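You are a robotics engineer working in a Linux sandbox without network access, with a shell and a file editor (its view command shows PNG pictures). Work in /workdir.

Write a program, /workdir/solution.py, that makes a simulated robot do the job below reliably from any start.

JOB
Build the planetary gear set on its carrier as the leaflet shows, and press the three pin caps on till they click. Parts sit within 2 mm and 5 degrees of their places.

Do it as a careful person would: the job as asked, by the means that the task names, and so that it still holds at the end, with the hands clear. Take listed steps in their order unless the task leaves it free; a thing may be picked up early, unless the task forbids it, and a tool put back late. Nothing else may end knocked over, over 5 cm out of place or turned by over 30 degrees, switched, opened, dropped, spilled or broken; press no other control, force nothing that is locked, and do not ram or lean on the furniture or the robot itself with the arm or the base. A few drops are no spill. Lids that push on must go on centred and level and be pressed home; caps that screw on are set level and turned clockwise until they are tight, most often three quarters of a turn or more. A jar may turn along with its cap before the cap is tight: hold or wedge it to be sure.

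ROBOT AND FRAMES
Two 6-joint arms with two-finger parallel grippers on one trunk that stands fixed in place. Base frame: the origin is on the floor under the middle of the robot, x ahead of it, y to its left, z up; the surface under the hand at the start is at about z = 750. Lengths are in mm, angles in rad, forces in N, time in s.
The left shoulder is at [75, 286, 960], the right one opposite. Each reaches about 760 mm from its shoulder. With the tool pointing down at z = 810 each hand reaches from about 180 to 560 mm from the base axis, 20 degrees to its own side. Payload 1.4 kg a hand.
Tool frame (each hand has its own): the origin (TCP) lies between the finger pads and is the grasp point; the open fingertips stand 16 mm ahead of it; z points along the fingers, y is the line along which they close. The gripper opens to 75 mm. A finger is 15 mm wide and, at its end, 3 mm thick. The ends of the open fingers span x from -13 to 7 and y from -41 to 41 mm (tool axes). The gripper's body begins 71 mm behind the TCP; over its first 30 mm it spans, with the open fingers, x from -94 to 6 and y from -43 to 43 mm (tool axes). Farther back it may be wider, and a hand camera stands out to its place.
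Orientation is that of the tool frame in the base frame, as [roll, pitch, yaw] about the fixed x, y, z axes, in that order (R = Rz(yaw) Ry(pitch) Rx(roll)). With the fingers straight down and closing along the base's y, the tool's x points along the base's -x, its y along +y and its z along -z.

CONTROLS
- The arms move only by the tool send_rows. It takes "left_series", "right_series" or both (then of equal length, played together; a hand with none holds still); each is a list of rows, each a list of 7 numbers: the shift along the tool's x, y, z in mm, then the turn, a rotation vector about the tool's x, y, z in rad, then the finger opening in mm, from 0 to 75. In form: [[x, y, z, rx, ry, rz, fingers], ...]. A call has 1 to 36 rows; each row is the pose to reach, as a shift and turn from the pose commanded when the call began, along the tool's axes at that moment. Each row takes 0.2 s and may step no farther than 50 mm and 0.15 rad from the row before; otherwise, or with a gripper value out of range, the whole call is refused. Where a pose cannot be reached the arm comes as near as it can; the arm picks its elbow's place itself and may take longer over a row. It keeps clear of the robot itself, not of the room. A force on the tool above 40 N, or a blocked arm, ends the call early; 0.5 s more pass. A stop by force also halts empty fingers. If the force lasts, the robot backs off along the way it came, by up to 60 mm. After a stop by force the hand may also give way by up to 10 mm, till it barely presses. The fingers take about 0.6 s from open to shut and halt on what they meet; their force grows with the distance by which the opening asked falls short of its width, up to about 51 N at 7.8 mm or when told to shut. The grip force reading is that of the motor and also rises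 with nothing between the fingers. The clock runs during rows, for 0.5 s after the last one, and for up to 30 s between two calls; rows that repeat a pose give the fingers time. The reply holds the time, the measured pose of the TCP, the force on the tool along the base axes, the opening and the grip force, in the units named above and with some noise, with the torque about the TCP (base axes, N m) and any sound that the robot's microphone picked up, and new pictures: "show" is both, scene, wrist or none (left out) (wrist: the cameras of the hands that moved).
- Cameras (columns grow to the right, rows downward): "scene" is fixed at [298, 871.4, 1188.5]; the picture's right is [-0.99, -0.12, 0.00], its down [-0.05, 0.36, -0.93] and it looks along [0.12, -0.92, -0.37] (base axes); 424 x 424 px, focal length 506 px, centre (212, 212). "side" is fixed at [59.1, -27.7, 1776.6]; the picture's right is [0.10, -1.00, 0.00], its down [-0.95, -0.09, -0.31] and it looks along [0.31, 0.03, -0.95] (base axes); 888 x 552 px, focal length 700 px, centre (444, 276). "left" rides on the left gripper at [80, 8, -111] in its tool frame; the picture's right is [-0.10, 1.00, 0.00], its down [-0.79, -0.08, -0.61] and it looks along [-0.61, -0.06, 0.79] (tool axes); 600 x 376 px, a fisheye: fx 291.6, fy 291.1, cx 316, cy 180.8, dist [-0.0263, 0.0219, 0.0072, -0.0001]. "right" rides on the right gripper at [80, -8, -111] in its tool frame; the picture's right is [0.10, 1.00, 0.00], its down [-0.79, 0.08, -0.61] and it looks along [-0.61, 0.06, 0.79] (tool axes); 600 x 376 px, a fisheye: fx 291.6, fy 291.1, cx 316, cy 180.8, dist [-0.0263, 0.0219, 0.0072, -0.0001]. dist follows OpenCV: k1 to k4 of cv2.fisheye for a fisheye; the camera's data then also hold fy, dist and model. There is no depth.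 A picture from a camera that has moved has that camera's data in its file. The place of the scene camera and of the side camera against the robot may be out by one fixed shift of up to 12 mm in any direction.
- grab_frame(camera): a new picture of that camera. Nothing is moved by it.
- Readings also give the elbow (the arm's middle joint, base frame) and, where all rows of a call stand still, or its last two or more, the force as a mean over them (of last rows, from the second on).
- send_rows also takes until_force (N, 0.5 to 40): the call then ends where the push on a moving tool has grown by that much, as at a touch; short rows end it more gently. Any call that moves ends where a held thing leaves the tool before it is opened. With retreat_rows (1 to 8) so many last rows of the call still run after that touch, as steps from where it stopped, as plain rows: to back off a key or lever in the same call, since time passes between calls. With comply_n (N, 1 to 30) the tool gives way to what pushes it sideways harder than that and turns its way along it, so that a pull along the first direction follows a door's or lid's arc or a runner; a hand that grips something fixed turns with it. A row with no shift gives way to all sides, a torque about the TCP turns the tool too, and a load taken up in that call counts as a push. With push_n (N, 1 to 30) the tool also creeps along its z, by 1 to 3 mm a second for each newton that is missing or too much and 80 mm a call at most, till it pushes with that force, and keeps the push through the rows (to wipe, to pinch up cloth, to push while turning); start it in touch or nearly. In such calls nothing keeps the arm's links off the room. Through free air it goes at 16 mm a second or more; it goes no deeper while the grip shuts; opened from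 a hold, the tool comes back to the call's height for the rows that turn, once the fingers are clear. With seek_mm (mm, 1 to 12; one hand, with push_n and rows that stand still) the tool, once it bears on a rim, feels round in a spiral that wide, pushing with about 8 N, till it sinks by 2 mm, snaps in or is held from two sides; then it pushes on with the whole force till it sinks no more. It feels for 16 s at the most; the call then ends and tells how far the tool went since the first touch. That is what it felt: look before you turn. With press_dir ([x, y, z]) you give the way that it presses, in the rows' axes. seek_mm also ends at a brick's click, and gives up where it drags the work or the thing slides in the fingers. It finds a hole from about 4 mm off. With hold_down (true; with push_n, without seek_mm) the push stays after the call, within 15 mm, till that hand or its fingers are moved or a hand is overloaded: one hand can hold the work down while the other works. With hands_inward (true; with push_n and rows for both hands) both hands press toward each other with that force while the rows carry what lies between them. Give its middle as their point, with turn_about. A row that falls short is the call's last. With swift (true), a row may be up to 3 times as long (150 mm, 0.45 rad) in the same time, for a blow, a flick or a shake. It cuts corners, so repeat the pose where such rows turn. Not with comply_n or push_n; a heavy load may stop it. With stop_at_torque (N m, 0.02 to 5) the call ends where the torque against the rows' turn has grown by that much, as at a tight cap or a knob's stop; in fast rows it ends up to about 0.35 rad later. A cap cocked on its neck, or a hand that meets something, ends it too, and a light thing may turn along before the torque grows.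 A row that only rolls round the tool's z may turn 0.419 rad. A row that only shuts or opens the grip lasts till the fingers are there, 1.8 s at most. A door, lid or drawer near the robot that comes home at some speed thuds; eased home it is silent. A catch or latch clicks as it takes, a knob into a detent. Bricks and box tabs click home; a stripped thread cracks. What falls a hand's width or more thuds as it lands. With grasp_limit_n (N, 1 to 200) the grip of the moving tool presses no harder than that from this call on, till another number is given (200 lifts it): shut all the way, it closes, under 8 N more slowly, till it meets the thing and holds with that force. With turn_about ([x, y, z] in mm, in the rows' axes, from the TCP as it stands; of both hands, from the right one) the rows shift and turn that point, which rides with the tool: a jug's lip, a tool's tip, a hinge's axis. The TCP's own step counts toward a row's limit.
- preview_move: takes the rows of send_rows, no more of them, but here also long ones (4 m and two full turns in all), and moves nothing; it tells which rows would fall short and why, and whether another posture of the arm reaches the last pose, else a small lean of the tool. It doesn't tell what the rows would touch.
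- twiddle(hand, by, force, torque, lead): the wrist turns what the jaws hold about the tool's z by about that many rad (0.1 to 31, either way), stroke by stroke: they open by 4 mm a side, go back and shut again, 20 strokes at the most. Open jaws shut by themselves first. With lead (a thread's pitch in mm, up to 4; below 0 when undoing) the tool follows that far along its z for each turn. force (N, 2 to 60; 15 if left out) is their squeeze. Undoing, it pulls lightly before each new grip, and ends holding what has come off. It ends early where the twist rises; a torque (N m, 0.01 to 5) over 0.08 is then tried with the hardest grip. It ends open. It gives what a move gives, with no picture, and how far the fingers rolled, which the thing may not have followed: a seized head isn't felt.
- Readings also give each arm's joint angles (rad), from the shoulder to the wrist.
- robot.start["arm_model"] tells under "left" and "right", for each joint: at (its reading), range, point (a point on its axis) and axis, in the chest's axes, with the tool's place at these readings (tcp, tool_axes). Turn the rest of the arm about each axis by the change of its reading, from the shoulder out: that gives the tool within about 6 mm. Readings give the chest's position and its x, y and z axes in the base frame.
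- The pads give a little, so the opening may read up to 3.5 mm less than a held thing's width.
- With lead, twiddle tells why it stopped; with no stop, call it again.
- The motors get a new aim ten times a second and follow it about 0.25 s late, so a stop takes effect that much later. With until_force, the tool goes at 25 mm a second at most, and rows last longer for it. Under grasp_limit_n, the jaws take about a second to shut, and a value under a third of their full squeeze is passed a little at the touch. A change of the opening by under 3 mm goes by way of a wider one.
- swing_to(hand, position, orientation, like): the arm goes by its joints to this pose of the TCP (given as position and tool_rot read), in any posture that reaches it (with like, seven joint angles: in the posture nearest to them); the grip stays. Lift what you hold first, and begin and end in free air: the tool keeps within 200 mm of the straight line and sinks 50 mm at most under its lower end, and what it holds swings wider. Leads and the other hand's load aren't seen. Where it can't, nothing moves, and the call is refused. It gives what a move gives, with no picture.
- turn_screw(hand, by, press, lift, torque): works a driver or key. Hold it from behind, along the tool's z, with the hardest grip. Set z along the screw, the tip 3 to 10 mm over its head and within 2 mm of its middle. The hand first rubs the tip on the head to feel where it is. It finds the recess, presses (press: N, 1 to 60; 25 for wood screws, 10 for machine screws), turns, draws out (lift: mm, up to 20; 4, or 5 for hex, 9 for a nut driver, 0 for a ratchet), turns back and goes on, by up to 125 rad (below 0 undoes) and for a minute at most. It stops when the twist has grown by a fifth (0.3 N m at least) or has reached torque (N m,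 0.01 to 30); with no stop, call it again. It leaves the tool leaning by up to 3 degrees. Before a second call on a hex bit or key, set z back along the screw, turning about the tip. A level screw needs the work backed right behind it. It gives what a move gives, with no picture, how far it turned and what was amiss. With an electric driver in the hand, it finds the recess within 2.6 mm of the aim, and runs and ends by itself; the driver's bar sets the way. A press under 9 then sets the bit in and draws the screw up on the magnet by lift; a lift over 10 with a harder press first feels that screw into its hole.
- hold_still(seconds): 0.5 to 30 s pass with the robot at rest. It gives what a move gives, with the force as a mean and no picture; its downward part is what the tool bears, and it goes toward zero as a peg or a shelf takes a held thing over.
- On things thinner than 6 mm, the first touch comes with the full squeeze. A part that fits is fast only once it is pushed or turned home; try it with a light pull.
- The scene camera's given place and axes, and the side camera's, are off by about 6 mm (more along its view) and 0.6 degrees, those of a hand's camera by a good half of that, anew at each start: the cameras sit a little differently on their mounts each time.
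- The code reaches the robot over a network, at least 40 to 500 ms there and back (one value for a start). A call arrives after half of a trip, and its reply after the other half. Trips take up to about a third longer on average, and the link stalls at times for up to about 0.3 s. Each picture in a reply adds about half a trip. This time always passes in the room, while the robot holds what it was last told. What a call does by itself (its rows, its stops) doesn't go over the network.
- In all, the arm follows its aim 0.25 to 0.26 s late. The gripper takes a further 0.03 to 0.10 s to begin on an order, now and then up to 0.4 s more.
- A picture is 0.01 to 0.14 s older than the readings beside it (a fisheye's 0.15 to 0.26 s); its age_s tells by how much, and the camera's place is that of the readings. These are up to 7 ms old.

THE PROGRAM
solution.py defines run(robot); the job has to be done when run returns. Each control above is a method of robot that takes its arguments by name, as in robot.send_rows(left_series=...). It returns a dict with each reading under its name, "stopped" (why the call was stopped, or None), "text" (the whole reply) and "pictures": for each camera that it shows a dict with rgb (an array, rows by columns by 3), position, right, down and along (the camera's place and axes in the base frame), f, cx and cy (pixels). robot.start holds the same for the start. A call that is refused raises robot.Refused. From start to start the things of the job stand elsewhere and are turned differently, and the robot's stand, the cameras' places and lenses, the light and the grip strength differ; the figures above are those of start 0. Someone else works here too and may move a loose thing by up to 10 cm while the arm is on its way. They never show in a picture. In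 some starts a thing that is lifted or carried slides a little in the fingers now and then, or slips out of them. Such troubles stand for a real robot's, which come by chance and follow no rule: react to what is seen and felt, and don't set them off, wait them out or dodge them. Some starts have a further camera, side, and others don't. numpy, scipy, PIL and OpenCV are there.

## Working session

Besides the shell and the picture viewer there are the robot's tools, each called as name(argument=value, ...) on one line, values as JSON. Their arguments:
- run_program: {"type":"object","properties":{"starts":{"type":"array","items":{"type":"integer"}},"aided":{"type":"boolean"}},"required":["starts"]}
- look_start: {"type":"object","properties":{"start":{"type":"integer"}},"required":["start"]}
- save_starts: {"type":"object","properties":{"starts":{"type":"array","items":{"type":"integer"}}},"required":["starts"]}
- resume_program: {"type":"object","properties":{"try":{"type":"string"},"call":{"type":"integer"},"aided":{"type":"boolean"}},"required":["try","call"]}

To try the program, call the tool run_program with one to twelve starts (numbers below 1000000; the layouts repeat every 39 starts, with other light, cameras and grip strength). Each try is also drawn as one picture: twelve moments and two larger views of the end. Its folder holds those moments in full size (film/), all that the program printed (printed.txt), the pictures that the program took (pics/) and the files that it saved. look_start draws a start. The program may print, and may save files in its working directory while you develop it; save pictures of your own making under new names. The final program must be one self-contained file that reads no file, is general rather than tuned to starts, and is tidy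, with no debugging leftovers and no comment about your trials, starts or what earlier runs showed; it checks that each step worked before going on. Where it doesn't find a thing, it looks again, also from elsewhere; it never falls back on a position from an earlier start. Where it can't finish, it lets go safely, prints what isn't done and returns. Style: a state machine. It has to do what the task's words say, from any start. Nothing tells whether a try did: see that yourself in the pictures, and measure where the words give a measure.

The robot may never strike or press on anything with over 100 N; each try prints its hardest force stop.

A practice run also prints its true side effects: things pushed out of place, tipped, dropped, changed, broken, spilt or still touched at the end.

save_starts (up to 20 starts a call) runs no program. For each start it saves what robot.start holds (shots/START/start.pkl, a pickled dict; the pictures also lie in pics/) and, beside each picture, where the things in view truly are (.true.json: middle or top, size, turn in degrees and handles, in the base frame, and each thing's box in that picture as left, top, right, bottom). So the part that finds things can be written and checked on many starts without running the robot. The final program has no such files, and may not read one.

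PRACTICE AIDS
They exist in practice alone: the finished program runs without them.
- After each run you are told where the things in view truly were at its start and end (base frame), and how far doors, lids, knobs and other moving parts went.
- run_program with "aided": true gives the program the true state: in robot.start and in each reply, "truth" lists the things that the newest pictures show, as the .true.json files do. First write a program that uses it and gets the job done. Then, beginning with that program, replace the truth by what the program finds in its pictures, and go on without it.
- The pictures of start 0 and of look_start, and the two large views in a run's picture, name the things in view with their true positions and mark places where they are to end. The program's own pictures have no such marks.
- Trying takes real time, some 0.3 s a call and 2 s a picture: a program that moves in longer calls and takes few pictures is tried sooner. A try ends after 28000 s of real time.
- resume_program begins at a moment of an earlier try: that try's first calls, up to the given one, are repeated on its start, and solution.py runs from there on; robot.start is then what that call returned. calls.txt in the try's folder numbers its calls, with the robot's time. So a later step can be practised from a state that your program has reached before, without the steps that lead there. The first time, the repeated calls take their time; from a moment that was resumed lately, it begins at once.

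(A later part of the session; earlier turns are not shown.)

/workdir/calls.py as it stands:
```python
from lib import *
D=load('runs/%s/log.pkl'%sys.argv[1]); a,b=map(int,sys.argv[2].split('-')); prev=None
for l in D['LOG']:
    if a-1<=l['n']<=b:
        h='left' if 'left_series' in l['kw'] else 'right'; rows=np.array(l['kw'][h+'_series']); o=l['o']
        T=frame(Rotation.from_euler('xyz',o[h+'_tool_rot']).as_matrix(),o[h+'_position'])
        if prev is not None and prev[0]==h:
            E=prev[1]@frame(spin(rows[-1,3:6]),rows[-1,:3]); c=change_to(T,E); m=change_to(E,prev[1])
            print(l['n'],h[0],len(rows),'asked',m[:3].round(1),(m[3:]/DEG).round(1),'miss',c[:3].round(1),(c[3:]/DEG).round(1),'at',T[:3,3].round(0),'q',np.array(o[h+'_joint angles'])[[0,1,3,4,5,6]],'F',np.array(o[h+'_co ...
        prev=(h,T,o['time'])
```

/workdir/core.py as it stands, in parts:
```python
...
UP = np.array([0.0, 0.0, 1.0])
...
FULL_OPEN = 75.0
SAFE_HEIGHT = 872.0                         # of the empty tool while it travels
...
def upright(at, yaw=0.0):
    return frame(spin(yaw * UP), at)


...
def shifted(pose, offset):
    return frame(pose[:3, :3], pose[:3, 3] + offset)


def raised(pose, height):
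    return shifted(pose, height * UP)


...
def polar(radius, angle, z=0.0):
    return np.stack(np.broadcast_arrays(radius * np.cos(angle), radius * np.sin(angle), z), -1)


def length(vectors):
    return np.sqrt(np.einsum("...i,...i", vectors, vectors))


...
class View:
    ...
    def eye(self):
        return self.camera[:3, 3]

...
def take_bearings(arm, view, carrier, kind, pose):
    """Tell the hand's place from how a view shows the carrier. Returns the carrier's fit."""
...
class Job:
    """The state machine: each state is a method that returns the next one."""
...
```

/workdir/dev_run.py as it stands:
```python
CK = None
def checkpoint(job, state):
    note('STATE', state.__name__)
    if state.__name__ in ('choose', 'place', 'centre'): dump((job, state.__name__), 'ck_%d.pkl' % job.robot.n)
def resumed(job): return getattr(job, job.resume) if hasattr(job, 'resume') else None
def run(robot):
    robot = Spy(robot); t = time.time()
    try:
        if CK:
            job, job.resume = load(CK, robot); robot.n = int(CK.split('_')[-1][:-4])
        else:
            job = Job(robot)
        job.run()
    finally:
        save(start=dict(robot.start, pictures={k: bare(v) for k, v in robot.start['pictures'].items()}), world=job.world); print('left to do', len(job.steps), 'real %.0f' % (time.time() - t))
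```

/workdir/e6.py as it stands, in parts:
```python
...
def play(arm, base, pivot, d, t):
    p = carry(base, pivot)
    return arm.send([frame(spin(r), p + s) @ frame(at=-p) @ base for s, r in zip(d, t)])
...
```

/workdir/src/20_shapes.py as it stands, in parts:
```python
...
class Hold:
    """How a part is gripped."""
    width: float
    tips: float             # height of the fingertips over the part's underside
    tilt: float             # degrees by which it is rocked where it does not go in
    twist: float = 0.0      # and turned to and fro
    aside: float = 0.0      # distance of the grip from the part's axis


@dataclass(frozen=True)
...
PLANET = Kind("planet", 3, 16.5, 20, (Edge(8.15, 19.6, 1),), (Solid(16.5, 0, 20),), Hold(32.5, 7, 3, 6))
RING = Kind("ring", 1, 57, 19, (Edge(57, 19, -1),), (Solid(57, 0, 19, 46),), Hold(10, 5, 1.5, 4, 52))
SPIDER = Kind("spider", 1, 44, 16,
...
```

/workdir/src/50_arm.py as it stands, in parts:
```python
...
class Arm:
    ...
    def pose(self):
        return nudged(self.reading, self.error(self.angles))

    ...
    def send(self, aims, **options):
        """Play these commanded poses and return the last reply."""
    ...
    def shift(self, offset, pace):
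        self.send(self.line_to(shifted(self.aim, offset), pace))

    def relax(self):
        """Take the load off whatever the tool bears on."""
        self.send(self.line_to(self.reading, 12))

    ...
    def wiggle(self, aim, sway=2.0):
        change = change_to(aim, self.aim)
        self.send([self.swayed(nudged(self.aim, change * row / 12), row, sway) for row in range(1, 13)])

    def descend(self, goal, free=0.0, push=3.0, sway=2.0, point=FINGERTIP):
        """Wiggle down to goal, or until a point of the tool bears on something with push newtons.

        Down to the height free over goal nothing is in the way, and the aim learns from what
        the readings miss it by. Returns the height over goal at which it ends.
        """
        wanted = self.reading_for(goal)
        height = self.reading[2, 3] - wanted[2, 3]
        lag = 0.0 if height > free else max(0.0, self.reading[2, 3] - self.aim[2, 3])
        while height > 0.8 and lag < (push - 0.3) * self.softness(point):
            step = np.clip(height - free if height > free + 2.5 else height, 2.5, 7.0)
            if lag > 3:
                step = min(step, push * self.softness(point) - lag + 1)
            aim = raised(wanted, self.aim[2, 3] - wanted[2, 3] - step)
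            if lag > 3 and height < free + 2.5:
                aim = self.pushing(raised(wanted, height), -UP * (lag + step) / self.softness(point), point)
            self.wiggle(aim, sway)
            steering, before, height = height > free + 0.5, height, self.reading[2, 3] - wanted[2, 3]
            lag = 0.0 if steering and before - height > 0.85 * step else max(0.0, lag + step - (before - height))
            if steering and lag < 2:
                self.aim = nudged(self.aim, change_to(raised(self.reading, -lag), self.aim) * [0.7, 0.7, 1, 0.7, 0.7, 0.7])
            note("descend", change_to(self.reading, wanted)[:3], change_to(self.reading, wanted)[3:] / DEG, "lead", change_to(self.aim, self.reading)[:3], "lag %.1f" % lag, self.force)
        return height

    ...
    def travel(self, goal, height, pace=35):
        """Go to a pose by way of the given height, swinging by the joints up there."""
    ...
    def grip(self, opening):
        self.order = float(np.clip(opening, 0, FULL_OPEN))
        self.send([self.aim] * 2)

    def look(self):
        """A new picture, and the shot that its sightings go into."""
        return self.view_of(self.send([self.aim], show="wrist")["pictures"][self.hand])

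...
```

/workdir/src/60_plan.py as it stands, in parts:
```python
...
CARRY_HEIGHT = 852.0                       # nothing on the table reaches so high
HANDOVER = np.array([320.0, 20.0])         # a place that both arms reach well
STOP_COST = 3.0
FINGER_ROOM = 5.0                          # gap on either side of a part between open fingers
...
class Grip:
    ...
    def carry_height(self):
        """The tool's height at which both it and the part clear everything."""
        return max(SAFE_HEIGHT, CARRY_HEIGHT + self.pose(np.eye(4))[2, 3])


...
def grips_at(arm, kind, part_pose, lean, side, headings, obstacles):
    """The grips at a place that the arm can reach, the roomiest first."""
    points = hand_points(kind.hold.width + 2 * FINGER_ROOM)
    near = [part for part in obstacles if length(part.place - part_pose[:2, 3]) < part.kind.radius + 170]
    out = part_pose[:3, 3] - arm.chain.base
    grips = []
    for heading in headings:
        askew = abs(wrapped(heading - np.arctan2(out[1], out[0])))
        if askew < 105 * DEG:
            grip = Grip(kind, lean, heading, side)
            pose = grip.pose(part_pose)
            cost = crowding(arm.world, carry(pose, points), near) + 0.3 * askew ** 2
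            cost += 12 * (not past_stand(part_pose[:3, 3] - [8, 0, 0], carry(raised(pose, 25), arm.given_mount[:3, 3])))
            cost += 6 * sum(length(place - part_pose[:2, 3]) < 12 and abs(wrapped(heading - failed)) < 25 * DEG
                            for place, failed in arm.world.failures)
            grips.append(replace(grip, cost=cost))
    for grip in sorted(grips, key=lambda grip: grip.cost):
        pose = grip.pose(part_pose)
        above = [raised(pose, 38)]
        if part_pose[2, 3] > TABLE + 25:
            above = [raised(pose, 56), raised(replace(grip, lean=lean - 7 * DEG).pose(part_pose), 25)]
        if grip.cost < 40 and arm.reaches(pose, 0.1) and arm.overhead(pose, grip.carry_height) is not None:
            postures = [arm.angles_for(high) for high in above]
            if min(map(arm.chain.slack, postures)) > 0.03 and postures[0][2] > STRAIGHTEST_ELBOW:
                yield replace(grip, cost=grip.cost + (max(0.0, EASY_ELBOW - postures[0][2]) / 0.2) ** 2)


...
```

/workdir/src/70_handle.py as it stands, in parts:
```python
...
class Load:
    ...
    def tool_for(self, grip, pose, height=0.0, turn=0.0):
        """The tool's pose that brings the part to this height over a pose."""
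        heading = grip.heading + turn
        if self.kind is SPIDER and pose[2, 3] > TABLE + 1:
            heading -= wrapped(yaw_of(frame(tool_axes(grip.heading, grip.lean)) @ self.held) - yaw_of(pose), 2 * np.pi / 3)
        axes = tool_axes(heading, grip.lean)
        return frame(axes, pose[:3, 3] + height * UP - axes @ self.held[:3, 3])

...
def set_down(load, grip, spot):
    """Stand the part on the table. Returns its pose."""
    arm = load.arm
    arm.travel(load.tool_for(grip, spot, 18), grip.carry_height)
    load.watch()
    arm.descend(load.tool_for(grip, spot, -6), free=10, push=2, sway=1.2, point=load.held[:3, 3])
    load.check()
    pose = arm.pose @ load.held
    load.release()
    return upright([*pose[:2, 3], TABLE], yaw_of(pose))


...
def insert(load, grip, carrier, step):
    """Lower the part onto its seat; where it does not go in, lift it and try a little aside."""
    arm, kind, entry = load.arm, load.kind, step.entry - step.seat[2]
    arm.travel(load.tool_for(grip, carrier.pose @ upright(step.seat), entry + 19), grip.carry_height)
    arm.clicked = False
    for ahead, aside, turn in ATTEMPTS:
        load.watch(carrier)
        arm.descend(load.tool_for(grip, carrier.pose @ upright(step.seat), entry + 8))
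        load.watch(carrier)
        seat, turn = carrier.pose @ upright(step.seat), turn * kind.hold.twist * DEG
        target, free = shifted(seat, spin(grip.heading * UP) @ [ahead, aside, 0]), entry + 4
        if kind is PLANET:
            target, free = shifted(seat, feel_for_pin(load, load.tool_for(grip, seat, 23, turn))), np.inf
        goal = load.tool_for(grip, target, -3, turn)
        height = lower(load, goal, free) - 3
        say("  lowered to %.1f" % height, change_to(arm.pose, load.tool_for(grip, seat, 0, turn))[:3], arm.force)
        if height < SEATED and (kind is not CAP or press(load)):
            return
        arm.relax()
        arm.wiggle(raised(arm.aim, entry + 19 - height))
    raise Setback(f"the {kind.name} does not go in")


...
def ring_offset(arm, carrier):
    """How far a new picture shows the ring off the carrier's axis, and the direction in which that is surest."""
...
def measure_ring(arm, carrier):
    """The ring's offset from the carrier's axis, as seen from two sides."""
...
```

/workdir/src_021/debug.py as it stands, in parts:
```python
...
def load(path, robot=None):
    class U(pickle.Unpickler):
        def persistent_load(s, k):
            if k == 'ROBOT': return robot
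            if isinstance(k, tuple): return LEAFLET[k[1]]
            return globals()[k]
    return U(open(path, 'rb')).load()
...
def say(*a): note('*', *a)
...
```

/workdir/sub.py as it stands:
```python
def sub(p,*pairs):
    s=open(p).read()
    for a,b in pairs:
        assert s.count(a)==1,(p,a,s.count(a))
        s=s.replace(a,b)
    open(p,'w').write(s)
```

```bash
cd /workdir && grep -n "" runs/022_start225/notes.txt | sed -n 1,140p | cut -c1-220
```

```text
1:0 STATE choose
2:0 STATE inspect
3:564 inspected ring [559.86 241.01 750.  ] 4.0 [0. 0. 0.] 1
4:564 STATE pick
5:564 * STEP 10 ring [559.86 241.01 750.  ] left lean 10 pick 350 put 300 cost 0.7 
6:566 pregrasp ring [ 1.16 -0.99  0.53] 0.83 0.90
7:567 descend [ 4.68 -0.59 33.27] [-0.9  -0.65 -0.24] lead [-4.68  0.59 -9.29] lag 3.2 [-0.2 -0.1  0.4]
8:568 descend [ 3.48 -0.89 26.07] [-0.9  -0.65 -0.24] lead [-1.04  0.27  0.  ] lag 0.0 [-1.8  0.4  0.6]
9:569 descend [ 2.08 -0.49 16.57] [-0.35 -0.45 -0.02] lead [-0.62  0.15  0.  ] lag 0.0 [ 3.4 -1.4  0. ]
10:570 descend [-1.12  0.01  8.67] [0.12 0.34 0.04] lead [ 0.34 -0.    0.  ] lag 0.0 [ 0.1 -0.5  0.6]
11:571 descend [1.18 0.81 4.77] [ 0.03 -0.22  0.22] lead [-1.18 -0.81 -3.1 ] lag 3.1 [ 1.1 -0.2 -1.5]
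12:572 descend [ 0.88  0.01 -0.33] [ 0.03 -0.22  0.16] lead [-0.26 -0.    0.  ] lag 0.0 [0.4 0.1 0.5]
13:573 gripped 10.9 [ 0.87 -0.01 -0.43] held [-3.03 52.   21.73]
14:574 gauge [ 2.19 -0.27 -0.31] [ 0.19 -0.04 -0.04] 0.63 0.76
15:576 STATE place
16:579 held -0.1:0.74 -0.6:0.86 -3.9:0.30 -6.8:0.07 [-0.32  0.04] [-0.57 -0.92  0.03]
17:579 carrier [1.46 0.45 1.3 ] [-0.27  0.21  0.13] 0.49 0.40
18:580 held -0.1:0.70 -0.6:0.80 -3.7:0.27 -6.3:0.07 [-0.29  0.04] [-0.54 -0.95  0.02]
19:580 carrier [-0.06 -0.01  0.03] [-0.06  0.11 -0.04] 0.47 0.40
20:581 descend [-7.01  0.92 26.2 ] [0.54 1.65 0.21] lead [ 7.01 -0.92  9.02] lag 6.0 [-2.4  1.6 -2.4]
21:582 descend [-6.71 -0.28 23.5 ] [0.59 1.35 0.15] lead [-1.15  2.6  -8.5 ] lag 8.3 [-1.3  0.5  3.4]
22:583 descend [-6.31 -0.08 22.4 ] [0.5  1.16 0.17] lead [ -1.68   2.46 -10.11] lag 10.0 [-6.3  3.4  4. ]
23:583 *   blocked at 19.4 [-6.38 -0.28]
24:584 rock [-0.81 -0.18 19.1 ] [ 0.67 -0.12 -0.57] lead [-6.63  2.45 -6.95] [-3.9  1.5  2.1]
25:585 descend [-0.61 -0.38 18.6 ] [ 0.78 -0.31 -0.41] lead [ -8.09   3.03 -10.82] lag 10.9 [-0.7 -0.2  3.7]
26:585 *   blocked at 15.6 [-0.7 -0.6]
27:586 rock [-2.61 -0.28  2.8 ] [-0.14  0.91 -0.94] lead [-5.35  2.7   5.45] [-0.9  1.4 -2.8]
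28:587 descend [-1.01 -0.68  1.8 ] [ 0.18  0.37 -0.47] lead [1.01 0.68 3.66] lag 1.8 [ 1.1 -1.1  1.3]
29:588 descend [-0.91 -0.38  1.2 ] [ 0.12  0.02 -0.36] lead [0.91 0.38 1.76] lag 3.7 [0.1 0.5 0.2]
30:589 descend [-1.01 -0.48  0.7 ] [ 0.13  0.22 -0.28] lead [-3.92  2.1  -5.68] lag 5.7 [-1.1  1.2  1.2]
31:589 *   lowered to -2.3 [-0.99 -0.46 -2.28] [-1.1  1.2  1.2]
32:592 STATE check
33:594 carrier [-0.74 -0.11 -0.82] [ 0.24  0.3  -0.05] 0.45 0.38
34:594 seated? ring base 0.45 -0.8:0.70 0.89
35:594 STATE centre
36:596 carrier [-0.21  0.75  0.2 ] [0.08 0.08 0.09] 0.41 0.47
37:596 ring off [-1.88 -0.45] 0.84 0.41 [ 0.29 -0.96  0.  ]
38:598 carrier [-0.69 -0.68  0.09] [ 0.15  0.74 -0.23] 0.48 0.48
39:598 ring off [-1.36 -0.23] 0.89 0.46 [-0.96 -0.27  0.  ]
40:598 * RING [-1.42 -0.3   0.  ]
41:600 carrier [-0.56 -0.5   0.02] [-0.28  0.62  0.19] 0.39 0.47
42:601 descend [-0.13  0.21 27.99] [ 0.28 -0.18 -0.05] lead [ 0.04 -0.06  0.  ] lag 0.0 [-4.6  2.8  0.3]
43:602 descend [ 0.57 -0.69 22.09] [ 0.28 -0.18  0.12] lead [-0.17  0.21 -1.1 ] lag 1.1 [ 2.1 -0.6  0.3]
44:603 descend [ 0.07 -0.29 14.19] [-0.04 -0.1   0.3 ] lead [-0.02  0.09  0.  ] lag 0.0 [-2.4  1.3  0.6]
45:604 descend [-1.13  0.21  7.49] [-0.08  0.2  -0.16] lead [ 0.34 -0.06  0.  ] lag 0.0 [-1.5  1.1 -1. ]
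46:605 descend [ 0.77 -0.89  0.79] [-0.18  0.14 -0.16] lead [-0.23  0.27  0.  ] lag 0.0 [-0.5  0.9  0.8]
47:606 carrier [1.2  1.33 0.14] [0.09 0.35 0.13] 0.41 0.40
48:606 ring off [-1.05 -0.45] 0.73 0.38 [-0.58 -0.81  0.  ]
49:608 carrier [-0.28 -0.39  0.18] [-0.29 -0.01 -0.16] 0.46 0.41
50:608 ring off [-1.17 -0.45] 0.87 0.36 [-0.59 -0.81  0.  ]
51:610 carrier [-0.26 -0.28 -0.01] [-0.02  0.04 -0.09] 0.47 0.41
52:610 ring off [-1.74 -0.26] 0.84 0.39 [-0.58 -0.81  0.  ]
53:612 carrier [ 0.16  0.21 -0.07] [ 0.09 -0.02  0.25] 0.49 0.41
54:612 ring off [-0.9  -0.59] 0.85 0.42 [-0.58 -0.81  0.  ]
55:614 carrier [ 0.34  0.39 -0.15] [-0.05 -0.09 -0.14] 0.49 0.40
56:614 ring off [-0.82 -0.55] 0.81 0.40 [-0.59 -0.81  0.  ]
57:616 carrier [-0.02  0.31 -0.03] [0.19 0.05 0.09] 0.51 0.41
58:616 ring off [-0.75 -0.54] 0.82 0.44 [-0.59 -0.81  0.  ]
59:618 carrier [0.21 0.07 0.05] [ 0.08 -0.09  0.02] 0.49 0.41
60:618 ring off [-0.71 -0.49] 0.87 0.41 [-0.59 -0.81  0.  ]
61:625 carrier [0.89 0.55 0.25] [-0.08 -0.06  0.1 ] 0.53 0.47
62:625 ring off [-0.51 -1.23] 0.89 0.43 [ 0.27 -0.96  0.  ]
63:627 carrier [-0.07 -0.75  0.57] [-0.24  0.31 -0.05] 0.50 0.48
64:627 ring off [ 0.63 -0.65] 0.85 0.44 [-0.96 -0.27  0.  ]
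65:627 * RING [ 0.51 -0.91  0.  ]
66:629 carrier [-0.   -0.96  0.43] [-0.16  0.42 -0.17] 0.50 0.47
67:630 descend [-0.29 -0.72 28.78] [-0.2  -0.38 -0.18] lead [ 0.09  0.22 -1.96] lag 2.0 [-3.6  2.3 -0.6]
68:631 descend [ 1.61 -0.52 21.68] [-0.04 -0.09  0.13] lead [-0.48  0.16  0.  ] lag 0.0 [ 0.7 -0.5  0.7]
69:632 descend [-2.39  2.18 11.88] [0.31 0.45 0.07] lead [ 0.72 -0.65  0.  ] lag 0.0 [-1.6  0.4  0.3]
70:633 descend [ 0.71 -1.42  4.98] [ 0.1 -0.  -0.1] lead [-0.21  0.43  0.  ] lag 0.0 [ 3.9 -2.7  0.2]
71:634 descend [-0.79  0.58 -0.72] [ 0.15  0.15 -0.01] lead [ 0.24 -0.17  0.  ] lag 0.0 [-1.2  0.2  0.8]
72:635 carrier [0.55 1.19 0.27] [-0.07  0.13  0.38] 0.51 0.40
73:635 ring off [-0.8 -0.4] 0.76 0.43 [-0.59 -0.81  0.  ]
74:637 carrier [-0.03 -0.03  0.  ] [-0.18  0.11 -0.09] 0.47 0.41
75:637 ring off [-1.3 -0.6] 0.84 0.39 [-0.59 -0.81  0.  ]
76:639 carrier [ 0.14  0.86 -0.28] [-0.09  0.11  0.18] 0.45 0.40
77:639 ring off [-1.37 -0.52] 0.87 0.39 [-0.59 -0.81  0.  ]
78:641 carrier [ 0.24 -0.02  0.06] [0.02 0.02 0.1 ] 0.48 0.41
79:641 ring off [-1.38 -0.57] 0.85 0.38 [-0.59 -0.81  0.  ]
80:643 carrier [0.02 0.04 0.02] [0.09 0.06 0.09] 0.44 0.40
81:643 ring off [-1.85 -0.22] 0.87 0.44 [-0.59 -0.81  0.  ]
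82:645 carrier [ 0.01  0.08 -0.03] [ 0.02  0.03 -0.11] 0.48 0.40
83:645 ring off [-1.48 -0.53] 0.87 0.37 [-0.6 -0.8  0. ]
84:647 carrier [-0.01  0.36 -0.19] [-0.01  0.04 -0.02] 0.50 0.40
85:647 ring off [-1.81 -0.2 ] 0.85 0.44 [-0.59 -0.8   0.  ]
86:654 carrier [0.06 0.64 0.07] [-0.25  0.02  0.09] 0.46 0.47
87:654 ring off [-1.49 -0.71] 0.85 0.44 [ 0.26 -0.97  0.  ]
88:656 carrier [-0.76 -1.08  0.21] [-0.11  1.08  0.13] 0.54 0.48
89:656 ring off [-0.7  -0.22] 0.91 0.46 [-0.97 -0.26  0.  ]
90:656 * RING [-0.76 -0.47  0.  ]
91:656 STATE choose
92:656 STATE inspect
93:658 inspected spider [358.99 199.4  750.  ] 4.0 [0. 0. 0.] 1
94:658 STATE pick
95:658 * STEP 11 spider [358.99 199.4  750.  ] left lean 10 pick 10 put 292 cost 2.2 
96:660 pregrasp spider [ 0.29  0.74 -0.21] 0.75 1.00
97:661 descend [ 0.09 -0.81 21.77] [-0.39  0.04 -0.11] lead [-0.03  0.24  0.  ] lag 0.0 [-0.2  0.   0.8]
98:662 descend [ 1.09 -0.61 14.37] [-0.48 -0.1  -0.02] lead [-0.33  0.18  0.  ] lag 0.0 [ 0.4 -0.7  0.6]
99:663 descend [-1.31  1.69  6.77] [0.07 0.01 0.08] lead [ 0.39 -0.51  0.  ] lag 0.0 [0.1 0.3 0.3]
100:664 descend [ 0.59  0.89 -0.33] [-0.03 -0.07  0.12] lead [-0.18 -0.27  0.  ] lag 0.0 [ 0.8 -1.9  2.4]
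101:665 gripped 32.6 [ 0.79  0.47 -0.32] held [ 1.84  0.   22.68]
102:666 gauge [ 0.55 -0.17 -0.04] [ 0.1  -0.3   0.46] 0.65 0.82
103:668 STATE place
104:670 held -0.0:0.59 -0.1:0.62 -5.1:0.06 [ 0.08 -0.1 ] [-0.05 -0.01  0.08]
105:670 carrier [-0.45 -1.26  0.49] [-0.09  0.27 -0.38] 0.47 0.33
106:671 descend [-1.26  0.82 -0.39] [0.5  0.39 0.26] lead [ 0.38 -0.25  0.  ] lag 0.0 [-1.2  1.3 -1.7]
107:672 held -0.1:0.63 -0.1:0.65 -5.0:0.10 [ 0.09 -0.11] [-0.09  0.02  0.  ]
108:672 carrier [ 0.32  0.81 -0.2 ] [-0.12  0.47 -0.29] 0.42 0.32
109:673 descend [ 1.28 -2.48 33.12] [ 0.08 -0.42  0.18] lead [-1.28  2.48 -3.8 ] lag 3.5 [ 6.2 -2.8  0.3]
110:674 descend [-0.52 -1.28 26.02] [ 0.41 -0.16 -0.25] lead [0.15 0.38 0.  ] lag 0.0 [-1.5  1.7 -1.4]
111:675 descend [ 0.78 -0.88 20.52] [ 0.14 -0.27 -0.13] lead [-0.78  0.88 -1.5 ] lag 1.5 [ 1.7 -0.7  0.1]
112:676 descend [ 0.48  0.52 13.02] [ 0.52 -0.12 -0.02] lead [-0.48 -0.52 -1.  ] lag 1.0 [ 0.1 -0.4 -0.4]
113:677 descend [-0.12 -0.88  7.12] [ 0.22  0.   -0.29] lead [ 0.12  0.88 -2.1 ] lag 2.1 [ 3.1 -1.   0.2]
114:678 descend [0.68 0.32 3.82] [ 0.21 -0.12 -0.04] lead [-0.68 -0.32 -5.8 ] lag 5.8 [ 1.  -0.4  0.8]
115:679 descend [0.18 0.92 2.92] [0.2  0.06 0.1 ] lead [-4.34  1.21 -8.66] lag 8.7 [-3.8  2.4  0. ]
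116:680 descend [0.28 0.02 3.32] [0.09 0.01 0.21] lead [ -5.35   2.6  -11.97] lag 12.0 [ 4.  -1.4  4.1]
117:680 *   lowered to 0.3 [ 0.27 -0.01  0.33] [ 4.  -1.4  4.1]
118:683 STATE check
119:685 carrier [0.33 0.5  0.02] [0.03 0.42 0.45] 0.59 0.32
120:685 seated? spider base 0.59 -0.4:0.54 0.75
121:685 STATE choose
122:685 STATE inspect
123:687 inspected cap [ 493.43 -103.08  750.  ] 4.0 [0. 0. 0.] 1
124:687 STATE pick
125:687 * STEP 12 cap [ 493.43 -103.08  750.  ] left lean 30 pick 320 put 30 cost 6.1 
126:689 pregrasp cap [2.01 0.31 0.3 ] 0.66 1.00
127:690 descend [-1.13 -1.76 20.55] [-0.35 -0.13 -0.32] lead [0.34 0.53 0.  ] lag 0.0 [-1.1  1.2 -1.1]
128:691 descend [ 1.67 -2.06 17.55] [-0.31 -0.16 -0.18] lead [-1.67  2.06 -4.  ] lag 4.0 [ 1.  -0.9  0.2]
129:692 descend [-1.13  1.14  3.45] [ 0.23  0.36 -0.12] lead [ 0.34 -0.34  0.  ] lag 0.0 [-1.3  0.   0.3]
130:693 descend [ 2.07 -1.76  4.25] [-0.39 -0.1   0.17] lead [-2.07  1.76 -4.25] lag 4.2 [ 0.5 -1.5  0.2]
131:694 descend [ 1.97 -1.86  1.25] [-0.46 -0.19  0.17] lead [-1.97  1.86 -5.49] lag 5.5 [-1.1 -0.2  1. ]
132:695 descend [-1.13  0.64 -0.55] [0.12 0.38 0.11] lead [-3.16  3.32 -6.11] lag 6.2 [-2.2  1.2  0. ]
133:696 gripped 14.6 [-0.82  0.85 -0.42] held [ 5.51  0.   19.69]
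134:699 gauge [-0.63 -0.2   0.23] [ 0.05 -0.71 -0.02] 0.88 0.45
135:699 STATE place
136:701 held -0.0:0.82 -0.0:0.82 [-0.11  0.1 ] [ 0.02 -0.35 -0.01]
137:701 carrier [1.31 0.82 0.05] [-0.03  0.06  0.19] 0.57 0.27
138:702 descend [ 1.45 -1.53  8.54] [-0.37 -0.48  0.08] lead [-1.45  1.53 -4.55] lag 2.1 [ 1.  -0.6  0.8]
139:703 descend [-1.35 -0.33 -2.26] [0.03 0.11 0.04] lead [0.4 0.1 0. ] lag 0.0 [-2.3  0.   0. ]
140:704 held 0.0:0.88 -2.1:0.10 [-0.1   0.06] [ 0.04 -0.42 -0.01]
```

```bash
cd /workdir && python3 calls.py 022_start225 596-640 | cut -c1-230
```

```text
596 l 1 asked [0. 0. 0.] [0. 0. 0.] miss [ 0.3  1.1 -0.5] [0.1 0.1 0.1] at [478.  47. 886.] q [0.51 0.94 0.82 1.25 1.67 0.79] F [1.1 0.2 1. ] w 75.1 dt 0.9
597 l 18 asked [ 6.  22.6  0.4] [  3.6   1.8 -90. ] miss [ 0.1  2.7 -0.9] [ 0.4 -0.2  0.8] at [484.  72. 886.] q [ 0.53  1.    0.7   1.35  1.5  -0.74] F [-0.2  0.4 -0.4] w 75.1 dt 4.6
598 l 1 asked [0. 0. 0.] [0. 0. 0.] miss [0. 0. 0.] [0. 0. 0.] at [484.  72. 886.] q [ 0.53  1.    0.7   1.35  1.5  -0.74] F [-0.5 -0.4  0.1] w 75.1 dt 0.9
599 l 5 asked [-37.1 -35.3 -50.1] [-4.9 -1.5 14.1] miss [2.  0.6 3. ] [-0.1 -0.2 -0.8] at [449.  38. 839.] q [ 0.6   0.85  1.17  0.95  1.49 -0.43] F [ 4.9 -3.4 -0.4] w 22.1 dt 2.2
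600 l 1 asked [0. 0. 0.] [0. 0. 0.] miss [-0.7  0.5 -1.2] [ 0.2  0.1 -0. ] at [448.  38. 838.] q [ 0.6   0.85  1.17  0.95  1.49 -0.43] F [0.8 0.  1.1] w 22.1 dt 0.9
601 l 12 asked [-0.1 -0.8 -7. ] [-0.3  0.6  0.2] miss [-2.1 -0.9  0.1] [-0.2  0.2  0.2] at [446.  37. 831.] q [ 0.6   0.86  1.18  0.93  1.47 -0.42] F [-4.6  2.8  0.3] w 22.1 dt 3.4
602 l 12 asked [ 0.1 -0.1 -7. ] [-0.2  0.1  0. ] miss [ 0.6 -0.8  1.1] [ 0.2 -0.1  0.1] at [447.  36. 825.] q [ 0.6   0.87  1.18  0.92  1.48 -0.42] F [ 2.1 -0.6  0.3] w 22.1 dt 3.1
603 l 12 asked [-0.4  0.5 -7. ] [-0.2  0.1 -0.1] miss [-0.1 -0.1 -0.9] [-0.1 -0.1  0.3] at [446.  36. 817.] q [ 0.6   0.87  1.21  0.89  1.47 -0.42] F [-2.4  1.3  0.6] w 22.1 dt 3.2
604 l 12 asked [-0.   0.2 -7. ] [ 0.   0.1 -0.2] miss [-1.2  0.3  0.3] [-0.1  0.2 -0.2] at [445.  37. 810.] q [ 0.6   0.88  1.22  0.87  1.46 -0.42] F [-1.5  1.1 -1. ] w 22.1 dt 3.1
605 l 12 asked [ 0.8 -0.1 -7. ] [ 0.1 -0.1  0.1] miss [ 1.1 -1.   0.3] [-0.2  0.1 -0.1] at [447.  36. 804.] q [ 0.6   0.9   1.22  0.85  1.46 -0.42] F [-0.5  0.9  0.8] w 22.1 dt 3.1
606 l 1 asked [0. 0. 0.] [0. 0. 0.] miss [0. 0. 0.] [0. 0. 0.] at [447.  36. 804.] q [ 0.6   0.9   1.22  0.85  1.46 -0.42] F [-0.8  0.5 -0.4] w 22.1 dt 0.9
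607 l 2 asked [0. 0. 0.] [0. 0. 0.] miss [1.4 1.  0.1] [ 0.3 -0.4  0.2] at [448.  36. 804.] q [ 0.6   0.9   1.22  0.85  1.47 -0.42] F [0.1 0.4 1.3] w 10.5 dt 1.6
608 l 1 asked [0. 0. 0.] [0. 0. 0.] miss [0. 0. 0.] [0. 0. 0.] at [448.  36. 804.] q [ 0.6   0.9   1.22  0.85  1.47 -0.42] F [-0.6 -0.2  1.6] w 10.5 dt 0.9
609 l 12 asked [1.2 0.2 0. ] [0. 0. 0.] miss [-1.6 -0.4 -0.3] [-0.  -0.2  0. ] at [448.  36. 803.] q [ 0.6   0.9   1.23  0.84  1.47 -0.42] F [-1.3  1.3  0.1] w 10.5 dt 3.4
610 l 1 asked [0. 0. 0.] [0. 0. 0.] miss [0.1 0.  0.1] [0. 0. 0.] at [448.  36. 803.] q [ 0.6   0.9   1.23  0.84  1.47 -0.42] F [-1.8  1.3  0.1] w 10.5 dt 0.9
611 l 12 asked [1.7 0.1 0. ] [0. 0. 0.] miss [-1.1  0.4  0.5] [0.2 0.3 0.1] at [448.  37. 804.] q [ 0.6   0.9   1.21  0.86  1.47 -0.42] F [ 0.3 -0.1  1.4] w 10.5 dt 3.4
612 l 1 asked [0. 0. 0.] [0. 0. 0.] miss [-0.1 -0.1 -0.2] [0. 0. 0.] at [448.  37. 804.] q [ 0.6   0.9   1.21  0.86  1.47 -0.42] F [-2.9  0.4  1.5] w 10.5 dt 0.9
613 l 12 asked [1.  0.4 0. ] [0. 0. 0.] miss [-0.6  0.  -0.1] [0.  0.1 0. ] at [449.  37. 804.] q [ 0.6   0.9   1.21  0.86  1.47 -0.42] F [-2.1  0.5  1.2] w 10.5 dt 3.4
614 l 1 asked [0. 0. 0.] [0. 0. 0.] miss [0.  0.  0.1] [0. 0. 0.] at [449.  37. 804.] q [ 0.6   0.9   1.21  0.86  1.47 -0.42] F [-2.   0.7  1.3] w 10.5 dt 0.9
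615 l 12 asked [1.  0.3 0. ] [0. 0. 0.] miss [-0.8 -0.1  0.1] [ 0.1  0.1 -0.1] at [449.  37. 804.] q [ 0.6   0.91  1.2   0.87  1.47 -0.42] F [-1.2  0.   1. ] w 10.5 dt 3.4
616 l 1 asked [0. 0. 0.] [0. 0. 0.] miss [0. 0. 0.] [0. 0. 0.] at [449.  37. 804.] q [ 0.6   0.91  1.2   0.87  1.47 -0.42] F [-1.6  0.5  0.9] w 10.5 dt 0.9
617 l 12 asked [0.9 0.3 0. ] [0. 0. 0.] miss [-0.7 -0.1 -0. ] [0. 0. 0.] at [449.  38. 804.] q [ 0.6   0.91  1.2   0.87  1.47 -0.42] F [-0.3 -0.2  1.2] w 10.5 dt 3.4
618 l 1 asked [0. 0. 0.] [0. 0. 0.] miss [ 0.  -0.2  0.1] [0. 0. 0.] at [449.  37. 804.] q [ 0.6   0.91  1.2   0.87  1.47 -0.42] F [-2.6  0.7 -0.1] w 10.5 dt 0.9
619 l 12 asked [0.9 0.3 0. ] [0. 0. 0.] miss [-0.4 -0.3  0.2] [ 0.   0.2 -0. ] at [450.  37. 804.] q [ 0.6   0.91  1.19  0.87  1.47 -0.43] F [-1.  -1.   1.2] w 10.5 dt 3.4
620 l 2 asked [0. 0. 0.] [0. 0. 0.] miss [ 0.6  0.6 -1.4] [-0.1  0.1 -0.3] at [450.  38. 803.] q [ 0.59  0.92  1.19  0.87  1.47 -0.43] F [-1.9  0.5  0.3] w 22.4 dt 1.1
621 l 12 asked [ 0.1 -0.1 20. ] [0. 0. 0.] miss [ 1.4  1.3 -5.9] [ 0.1  0.2 -0.1] at [452.  39. 817.] q [ 0.59  0.9   1.15  0.93  1.47 -0.44] F [-0.1  0.1 -0.8] w 22.4 dt 3.1
622 l 3 asked [ 0.2 -0.2 20. ] [0. 0. 0.] miss [-0.3  0.4 -0.7] [ 0.   0.2 -0. ] at [452.  39. 836.] q [ 0.59  0.89  1.11  0.99  1.47 -0.44] F [0.1 0.  0.1] w 22.4 dt 1.3
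623 l 2 asked [0. 0. 0.] [0. 0. 0.] miss [-1.6 -2.5  2.6] [-0.4  0.2 -0.1] at [450.  37. 839.] q [ 0.59  0.88  1.1   1.    1.46 -0.43] F [ 0.4  0.  -0.5] w 75.1 dt 1.5
624 l 16 asked [25.3 12.3 43.6] [ 1.3  2.  75.7] miss [ 0.9 -0.1  4. ] [-0.5 -0.7 -0.1] at [476.  49. 886.] q [0.51 0.92 0.85 1.23 1.66 0.78] F [-2.7  0.4  0. ] w 75.1 dt 3.9
625 l 1 asked [0. 0. 0.] [0. 0. 0.] miss [0.  0.  0.1] [ 0.  -0.1 -0. ] at [476.  49. 886.] q [0.51 0.92 0.85 1.23 1.66 0.78] F [-2.   0.6 -0.2] w 75.1 dt 0.9
626 l 18 asked [ 6.1 22.6  0.2] [  3.4   1.2 -90. ] miss [ 1.9  1.8 -0.2] [ 0.4 -0.2  0.7] at [484.  73. 886.] q [ 0.53  0.99  0.71  1.35  1.5  -0.75] F [-6.4  3.4 -0.1] w 75.1 dt 4.8
627 l 1 asked [0. 0. 0.] [0. 0. 0.] miss [0.  0.1 0.3] [0. 0. 0.] at [484.  74. 887.] q [ 0.53  0.99  0.71  1.35  1.5  -0.75] F [-2.1  1.  -0.7] w 75.1 dt 0.8
628 l 5 asked [-35.3 -36.1 -49.9] [-4.8 -1.4 14.2] miss [-0.3 -0.3  1.4] [-0.1 -0.2 -0.8] at [449.  37. 838.] q [ 0.6   0.85  1.17  0.94  1.48 -0.43] F [ 2.6 -1.1  0.6] w 22.4 dt 2.0
629 l 1 asked [0. 0. 0.] [0. 0. 0.] miss [-0.7  0.4 -1.5] [0.1 0.1 0. ] at [448.  38. 837.] q [ 0.6   0.85  1.18  0.94  1.48 -0.43] F [ 2.8 -1.   0. ] w 22.4 dt 0.9
630 l 12 asked [ 0.2 -1.1 -7. ] [-0.2  0.4 -0.2] miss [-0.3 -1.6  2. ] [-0.2 -0.   0.2] at [448.  35. 832.] q [ 0.6   0.86  1.17  0.93  1.47 -0.43] F [-3.6  2.3 -0.6] w 22.4 dt 3.5
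631 l 12 asked [ 0.2  0.5 -7. ] [0.1 0.3 0.1] miss [ 1.7 -0.3 -0.1] [0.  0.  0.2] at [450.  35. 825.] q [ 0.6   0.88  1.16  0.92  1.47 -0.43] F [ 0.7 -0.5  0.7] w 22.4 dt 3.1
632 l 12 asked [-1.1  0.4 -7. ] [ 0.   0.1 -0.1] miss [-2.9  2.3 -2.8] [0.3 0.5 0. ] at [446.  38. 815.] q [ 0.6   0.88  1.2   0.89  1.47 -0.43] F [-1.6  0.4  0.3] w 22.4 dt 3.1
633 l 12 asked [ 1.7 -1.5 -7. ] [-0.2 -0.3 -0. ] miss [ 1.4 -2.1  0.1] [ 0.  -0.1 -0.1] at [449.  34. 808.] q [ 0.6   0.9   1.2   0.87  1.47 -0.43] F [ 3.9 -2.7  0.2] w 22.4 dt 3.1
634 l 12 asked [-0.5  1.  -5. ] [-0.1  0.   0.1] miss [-1.   1.  -0.7] [0.1 0.2 0. ] at [447.  36. 802.] q [ 0.6   0.9   1.22  0.85  1.47 -0.43] F [-1.2  0.2  0.8] w 22.4 dt 3.1
635 l 1 asked [0. 0. 0.] [0. 0. 0.] miss [0.1 0.  0.1] [0. 0. 0.] at [448.  36. 802.] q [ 0.6   0.9   1.22  0.85  1.47 -0.43] F [-1.2  0.  -0.6] w 22.4 dt 0.9
636 l 2 asked [0. 0. 0.] [0. 0. 0.] miss [0.7 0.4 0. ] [ 0.1 -0.2 -0. ] at [448.  36. 802.] q [ 0.6   0.9   1.22  0.85  1.48 -0.43] F [-0.4  0.4  0.5] w 10.5 dt 1.6
637 l 1 asked [0. 0. 0.] [0. 0. 0.] miss [0. 0. 0.] [0.  0.  0.2] at [448.  36. 802.] q [ 0.6   0.9   1.22  0.85  1.48 -0.43] F [-0.1 -0.3 -0.5] w 10.5 dt 0.9
638 l 12 asked [-0.   0.9  0. ] [0. 0. 0.] miss [ 0.6  0.4 -0.1] [-0.1 -0.1  0.1] at [449.  38. 802.] q [ 0.6   0.9   1.22  0.85  1.48 -0.43] F [-2.6  0.3  0.2] w 10.5 dt 3.4
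639 l 1 asked [0. 0. 0.] [0. 0. 0.] miss [-0.2 -0.4  0.2] [-0.   0.  -0.1] at [449.  37. 802.] q [ 0.6   0.9   1.22  0.85  1.48 -0.43] F [ 0.1 -0.6  0.1] w 10.5 dt 0.9
640 l 12 asked [0.  0.8 0. ] [0. 0. 0.] miss [-0.1 -0.3 -0. ] [-0.  -0.1 -0.1] at [448.  38. 802.] q [ 0.6   0.9   1.23  0.84  1.48 -0.43] F [-0.1 -0.8 -0.1] w 10.5 dt 3.5
```

```bash
cd /workdir && cat cfg.py; ls runs/021_start225/*.pkl | tail -20; cat sub.py
python3 - <<'E'
from sub import sub
sub('src/20_shapes.py',
 ("    aside: float = 0.0      # distance of the grip from the part's axis\n", "    aside: float = 0.0      # distance of the grip from the part's axis\n    sag: float = 0.0        # by which its weight makes the hand sink\n"),
 ("Hold(10, 5, 1.5, 4, 52)", "Hold(10, 5, 1.5, 4, 52, 12)"))
sub('src/60_plan.py',
 ("CARRY_HEIGHT + self.pose(np.eye(4))[2, 3])", "CARRY_HEIGHT + self.kind.hold.sag + self.pose(np.eye(4))[2, 3])"),
 ("HANDOVER = ", "HOVER = 56.0                               # height over its seat at which a part arrives\nHANDOVER = "),
 ("raised(pose, 56)", "raised(pose, HOVER)"))
sub('src/70_handle.py',
 ("carrier.pose @ upright(step.seat), entry + 19), grip.carry_height)", "carrier.pose @ upright(step.seat), min(HOVER, entry + 34)), grip.carry_height)"),
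 ("arm.travel(load.tool_for(grip, spot, 18), grip.carry_height)", "arm.travel(load.tool_for(grip, spot, 22 + load.kind.hold.sag), grip.carry_height)"),
 ("raised(arm.aim, entry + 19 - height)", "raised(arm.aim, entry + 20 + kind.hold.sag - height)"))
sub('src/50_arm.py',
 ("    def descend(self", '''    def settle(self, aim):
        """Circle round an aim ever more closely, so that friction leaves the joints in the middle of their play."""
        self.send([shifted(aim, polar(5.5 - row / 8, row * np.pi / 3)) for row in range(35)] + [aim])

    def descend(self'''))
E
cat > exp_ring.py <<'E'
CK='/workdir/runs/021_start225/ck_562.pkl'
def shift_ring2(arm, grip, carrier, offset, target, variant):
    opening = arm.order = RING.hold.width + 2 * FINGER_ROOM + 2
    arm.travel(raised(grip.pose(shifted(carrier.pose, offset)), 36), SAFE_HEIGHT)
    take_bearings(arm, arm.look()[0], carrier, RING, carrier.pose)
    arm.descend(grip.pose(shifted(carrier.pose, offset)), sway=1.5)
    centred = ring_offset(arm, carrier)[0] - offset + target
    arm.grip(0)
    arm.relax()
    offset = ring_offset(arm, carrier)[0] - centred
    say('X gripped', offset)
    for _ in range(4):
        r0 = arm.reading
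        if variant == 0: arm.settle(shifted(arm.aim, -offset))
        else: arm.wiggle(shifted(arm.aim, -offset), 3.5)
        asked = -offset
        offset = ring_offset(arm, carrier)[0] - centred
        say('X asked', asked, 'reading moved', (arm.reading - r0)[:3, 3], 'lead', (arm.aim - arm.reading)[:3, 3], 'left', offset)
        if length(offset) < 0.5:
            break
    arm.relax()
    arm.grip(opening)
    say('X opened', ring_offset(arm, carrier)[0] - centred)
    arm.wiggle(raised(arm.aim, 20), 1.2)
    arm.shift(20 * UP, 8)
    arm.grip(FULL_OPEN)
def centre(self):
    arm = self.route.arm
    offset = measure_ring(arm, self.carrier); say('X first', offset)
    for k in range(8):
        target = polar(1.0, k * 2.4 + 1)
        shift_ring2(arm, self.route.put, self.carrier, offset, target, k % 2)
        offset = measure_ring(arm, self.carrier); say('X RESULT variant', k % 2, 'target', target, 'got', offset, 'err', offset - target)
    return None
Job.centre = centre
E
./build.sh dev_run.py exp_ring.py
```

```text
CK='/workdir/runs/021_start225/ck_562.pkl'
runs/021_start225/ck_502.pkl
runs/021_start225/ck_525.pkl
runs/021_start225/ck_539.pkl
runs/021_start225/ck_562.pkl
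runs/021_start225/ck_575.pkl
runs/021_start225/ck_591.pkl
runs/021_start225/ck_604.pkl
runs/021_start225/ck_623.pkl
runs/021_start225/ck_636.pkl
runs/021_start225/ck_655.pkl
runs/021_start225/ck_661.pkl
runs/021_start225/ck_684.pkl
runs/021_start225/ck_697.pkl
runs/021_start225/ck_715.pkl
runs/021_start225/ck_727.pkl
runs/021_start225/ck_73.pkl
runs/021_start225/ck_744.pkl
runs/021_start225/ck_97.pkl
runs/021_start225/index.pkl
runs/021_start225/log.pkl
def sub(p,*pairs):
    s=open(p).read()
    for a,b in pairs:
        assert s.count(a)==1,(p,a,s.count(a))
        s=s.replace(a,b)
    open(p,'w').write(s)
```

resume_program(try="runs/021_start225", call=562)

```text
start 225: the program ran to its end; ended at 2117 s after 279 calls; force stops 0; side effects: none; picture: runs/023_start225/film.png
truly, at the start (base frame, mm): pinion washer middle [377.0, -73.0, 751.0], turned -75.0 degrees; needle bearing middle [546.0, -169.0, 760.0], turned -78.0 degrees; planet pinion middle [576.0, -81.0, 760.0], turned 168.0 degrees; pinion washer middle [424.0, -97.0, 762.0], turned -94.0 degrees; needle bearing middle [300.0, 15.0, 760.0], turned 61.0 degrees; planet pinion middle [368.0, -281.0, 760.0], turned -33.0 degrees; pinion washer middle [457.0, -215.0, 751.0], turned -91.0 degrees; needle bearing middle [328.0, -74.0, 760.0], turned 37.0 degrees; planet pinion middle [370.0, 41.0, 760.0], turned 149.0 degrees; sun pinion middle [392.0, 290.0, 773.0], turned -35.0 degrees; ring gear middle [567.0, 245.0, 759.0], turned -67.0 degrees; carrier spider middle [374.0, 200.0, 758.0], turned -12.0 degrees; pin cap middle [329.0, -140.0, 755.0], turned 98.0 degrees; pin cap middle [503.0, -99.0, 755.0], turned 32.0 degrees; pin cap middle [580.0, -140.0, 755.0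], turned 93.0 degrees; planet carrier middle [495.0, 65.0, 786.0], turned -90.0 degrees
truly, at the end (base frame, mm): needle bearing middle [524.0, 81.0, 792.0], turned 55.0 degrees; planet pinion middle [467.0, 81.0, 792.0], turned -159.0 degrees; needle bearing middle [494.0, 32.0, 792.0], turned -41.0 degrees; planet pinion middle [494.0, 32.0, 792.0], turned -52.0 degrees; needle bearing middle [467.0, 81.0, 792.0], turned 55.0 degrees; planet pinion middle [523.0, 81.0, 792.0], turned -164.0 degrees; sun pinion middle [495.0, 65.0, 805.0], turned -109.0 degrees; ring gear middle [496.0, 64.0, 789.0], turned -126.0 degrees; carrier spider middle [374.0, 200.0, 758.0], turned -12.0 degrees; pin cap middle [329.0, -140.0, 755.0], turned 98.0 degrees; pin cap middle [503.0, -99.0, 755.0], turned 32.0 degrees; pin cap middle [580.0, -140.0, 755.0], turned 93.0 degrees; planet carrier middle [495.0, 65.0, 786.0], turned -90.0 degrees; red plug middle [360.0, -412.0, 758.0], turned 0.0 degrees; yellow plug middle [405.0, -412.0, 758.0], turned 0.0 degrees; blue plug middle [450.0, -412.0, 758.0], turned 0.0 degrees
left to do 4 real 1393
```

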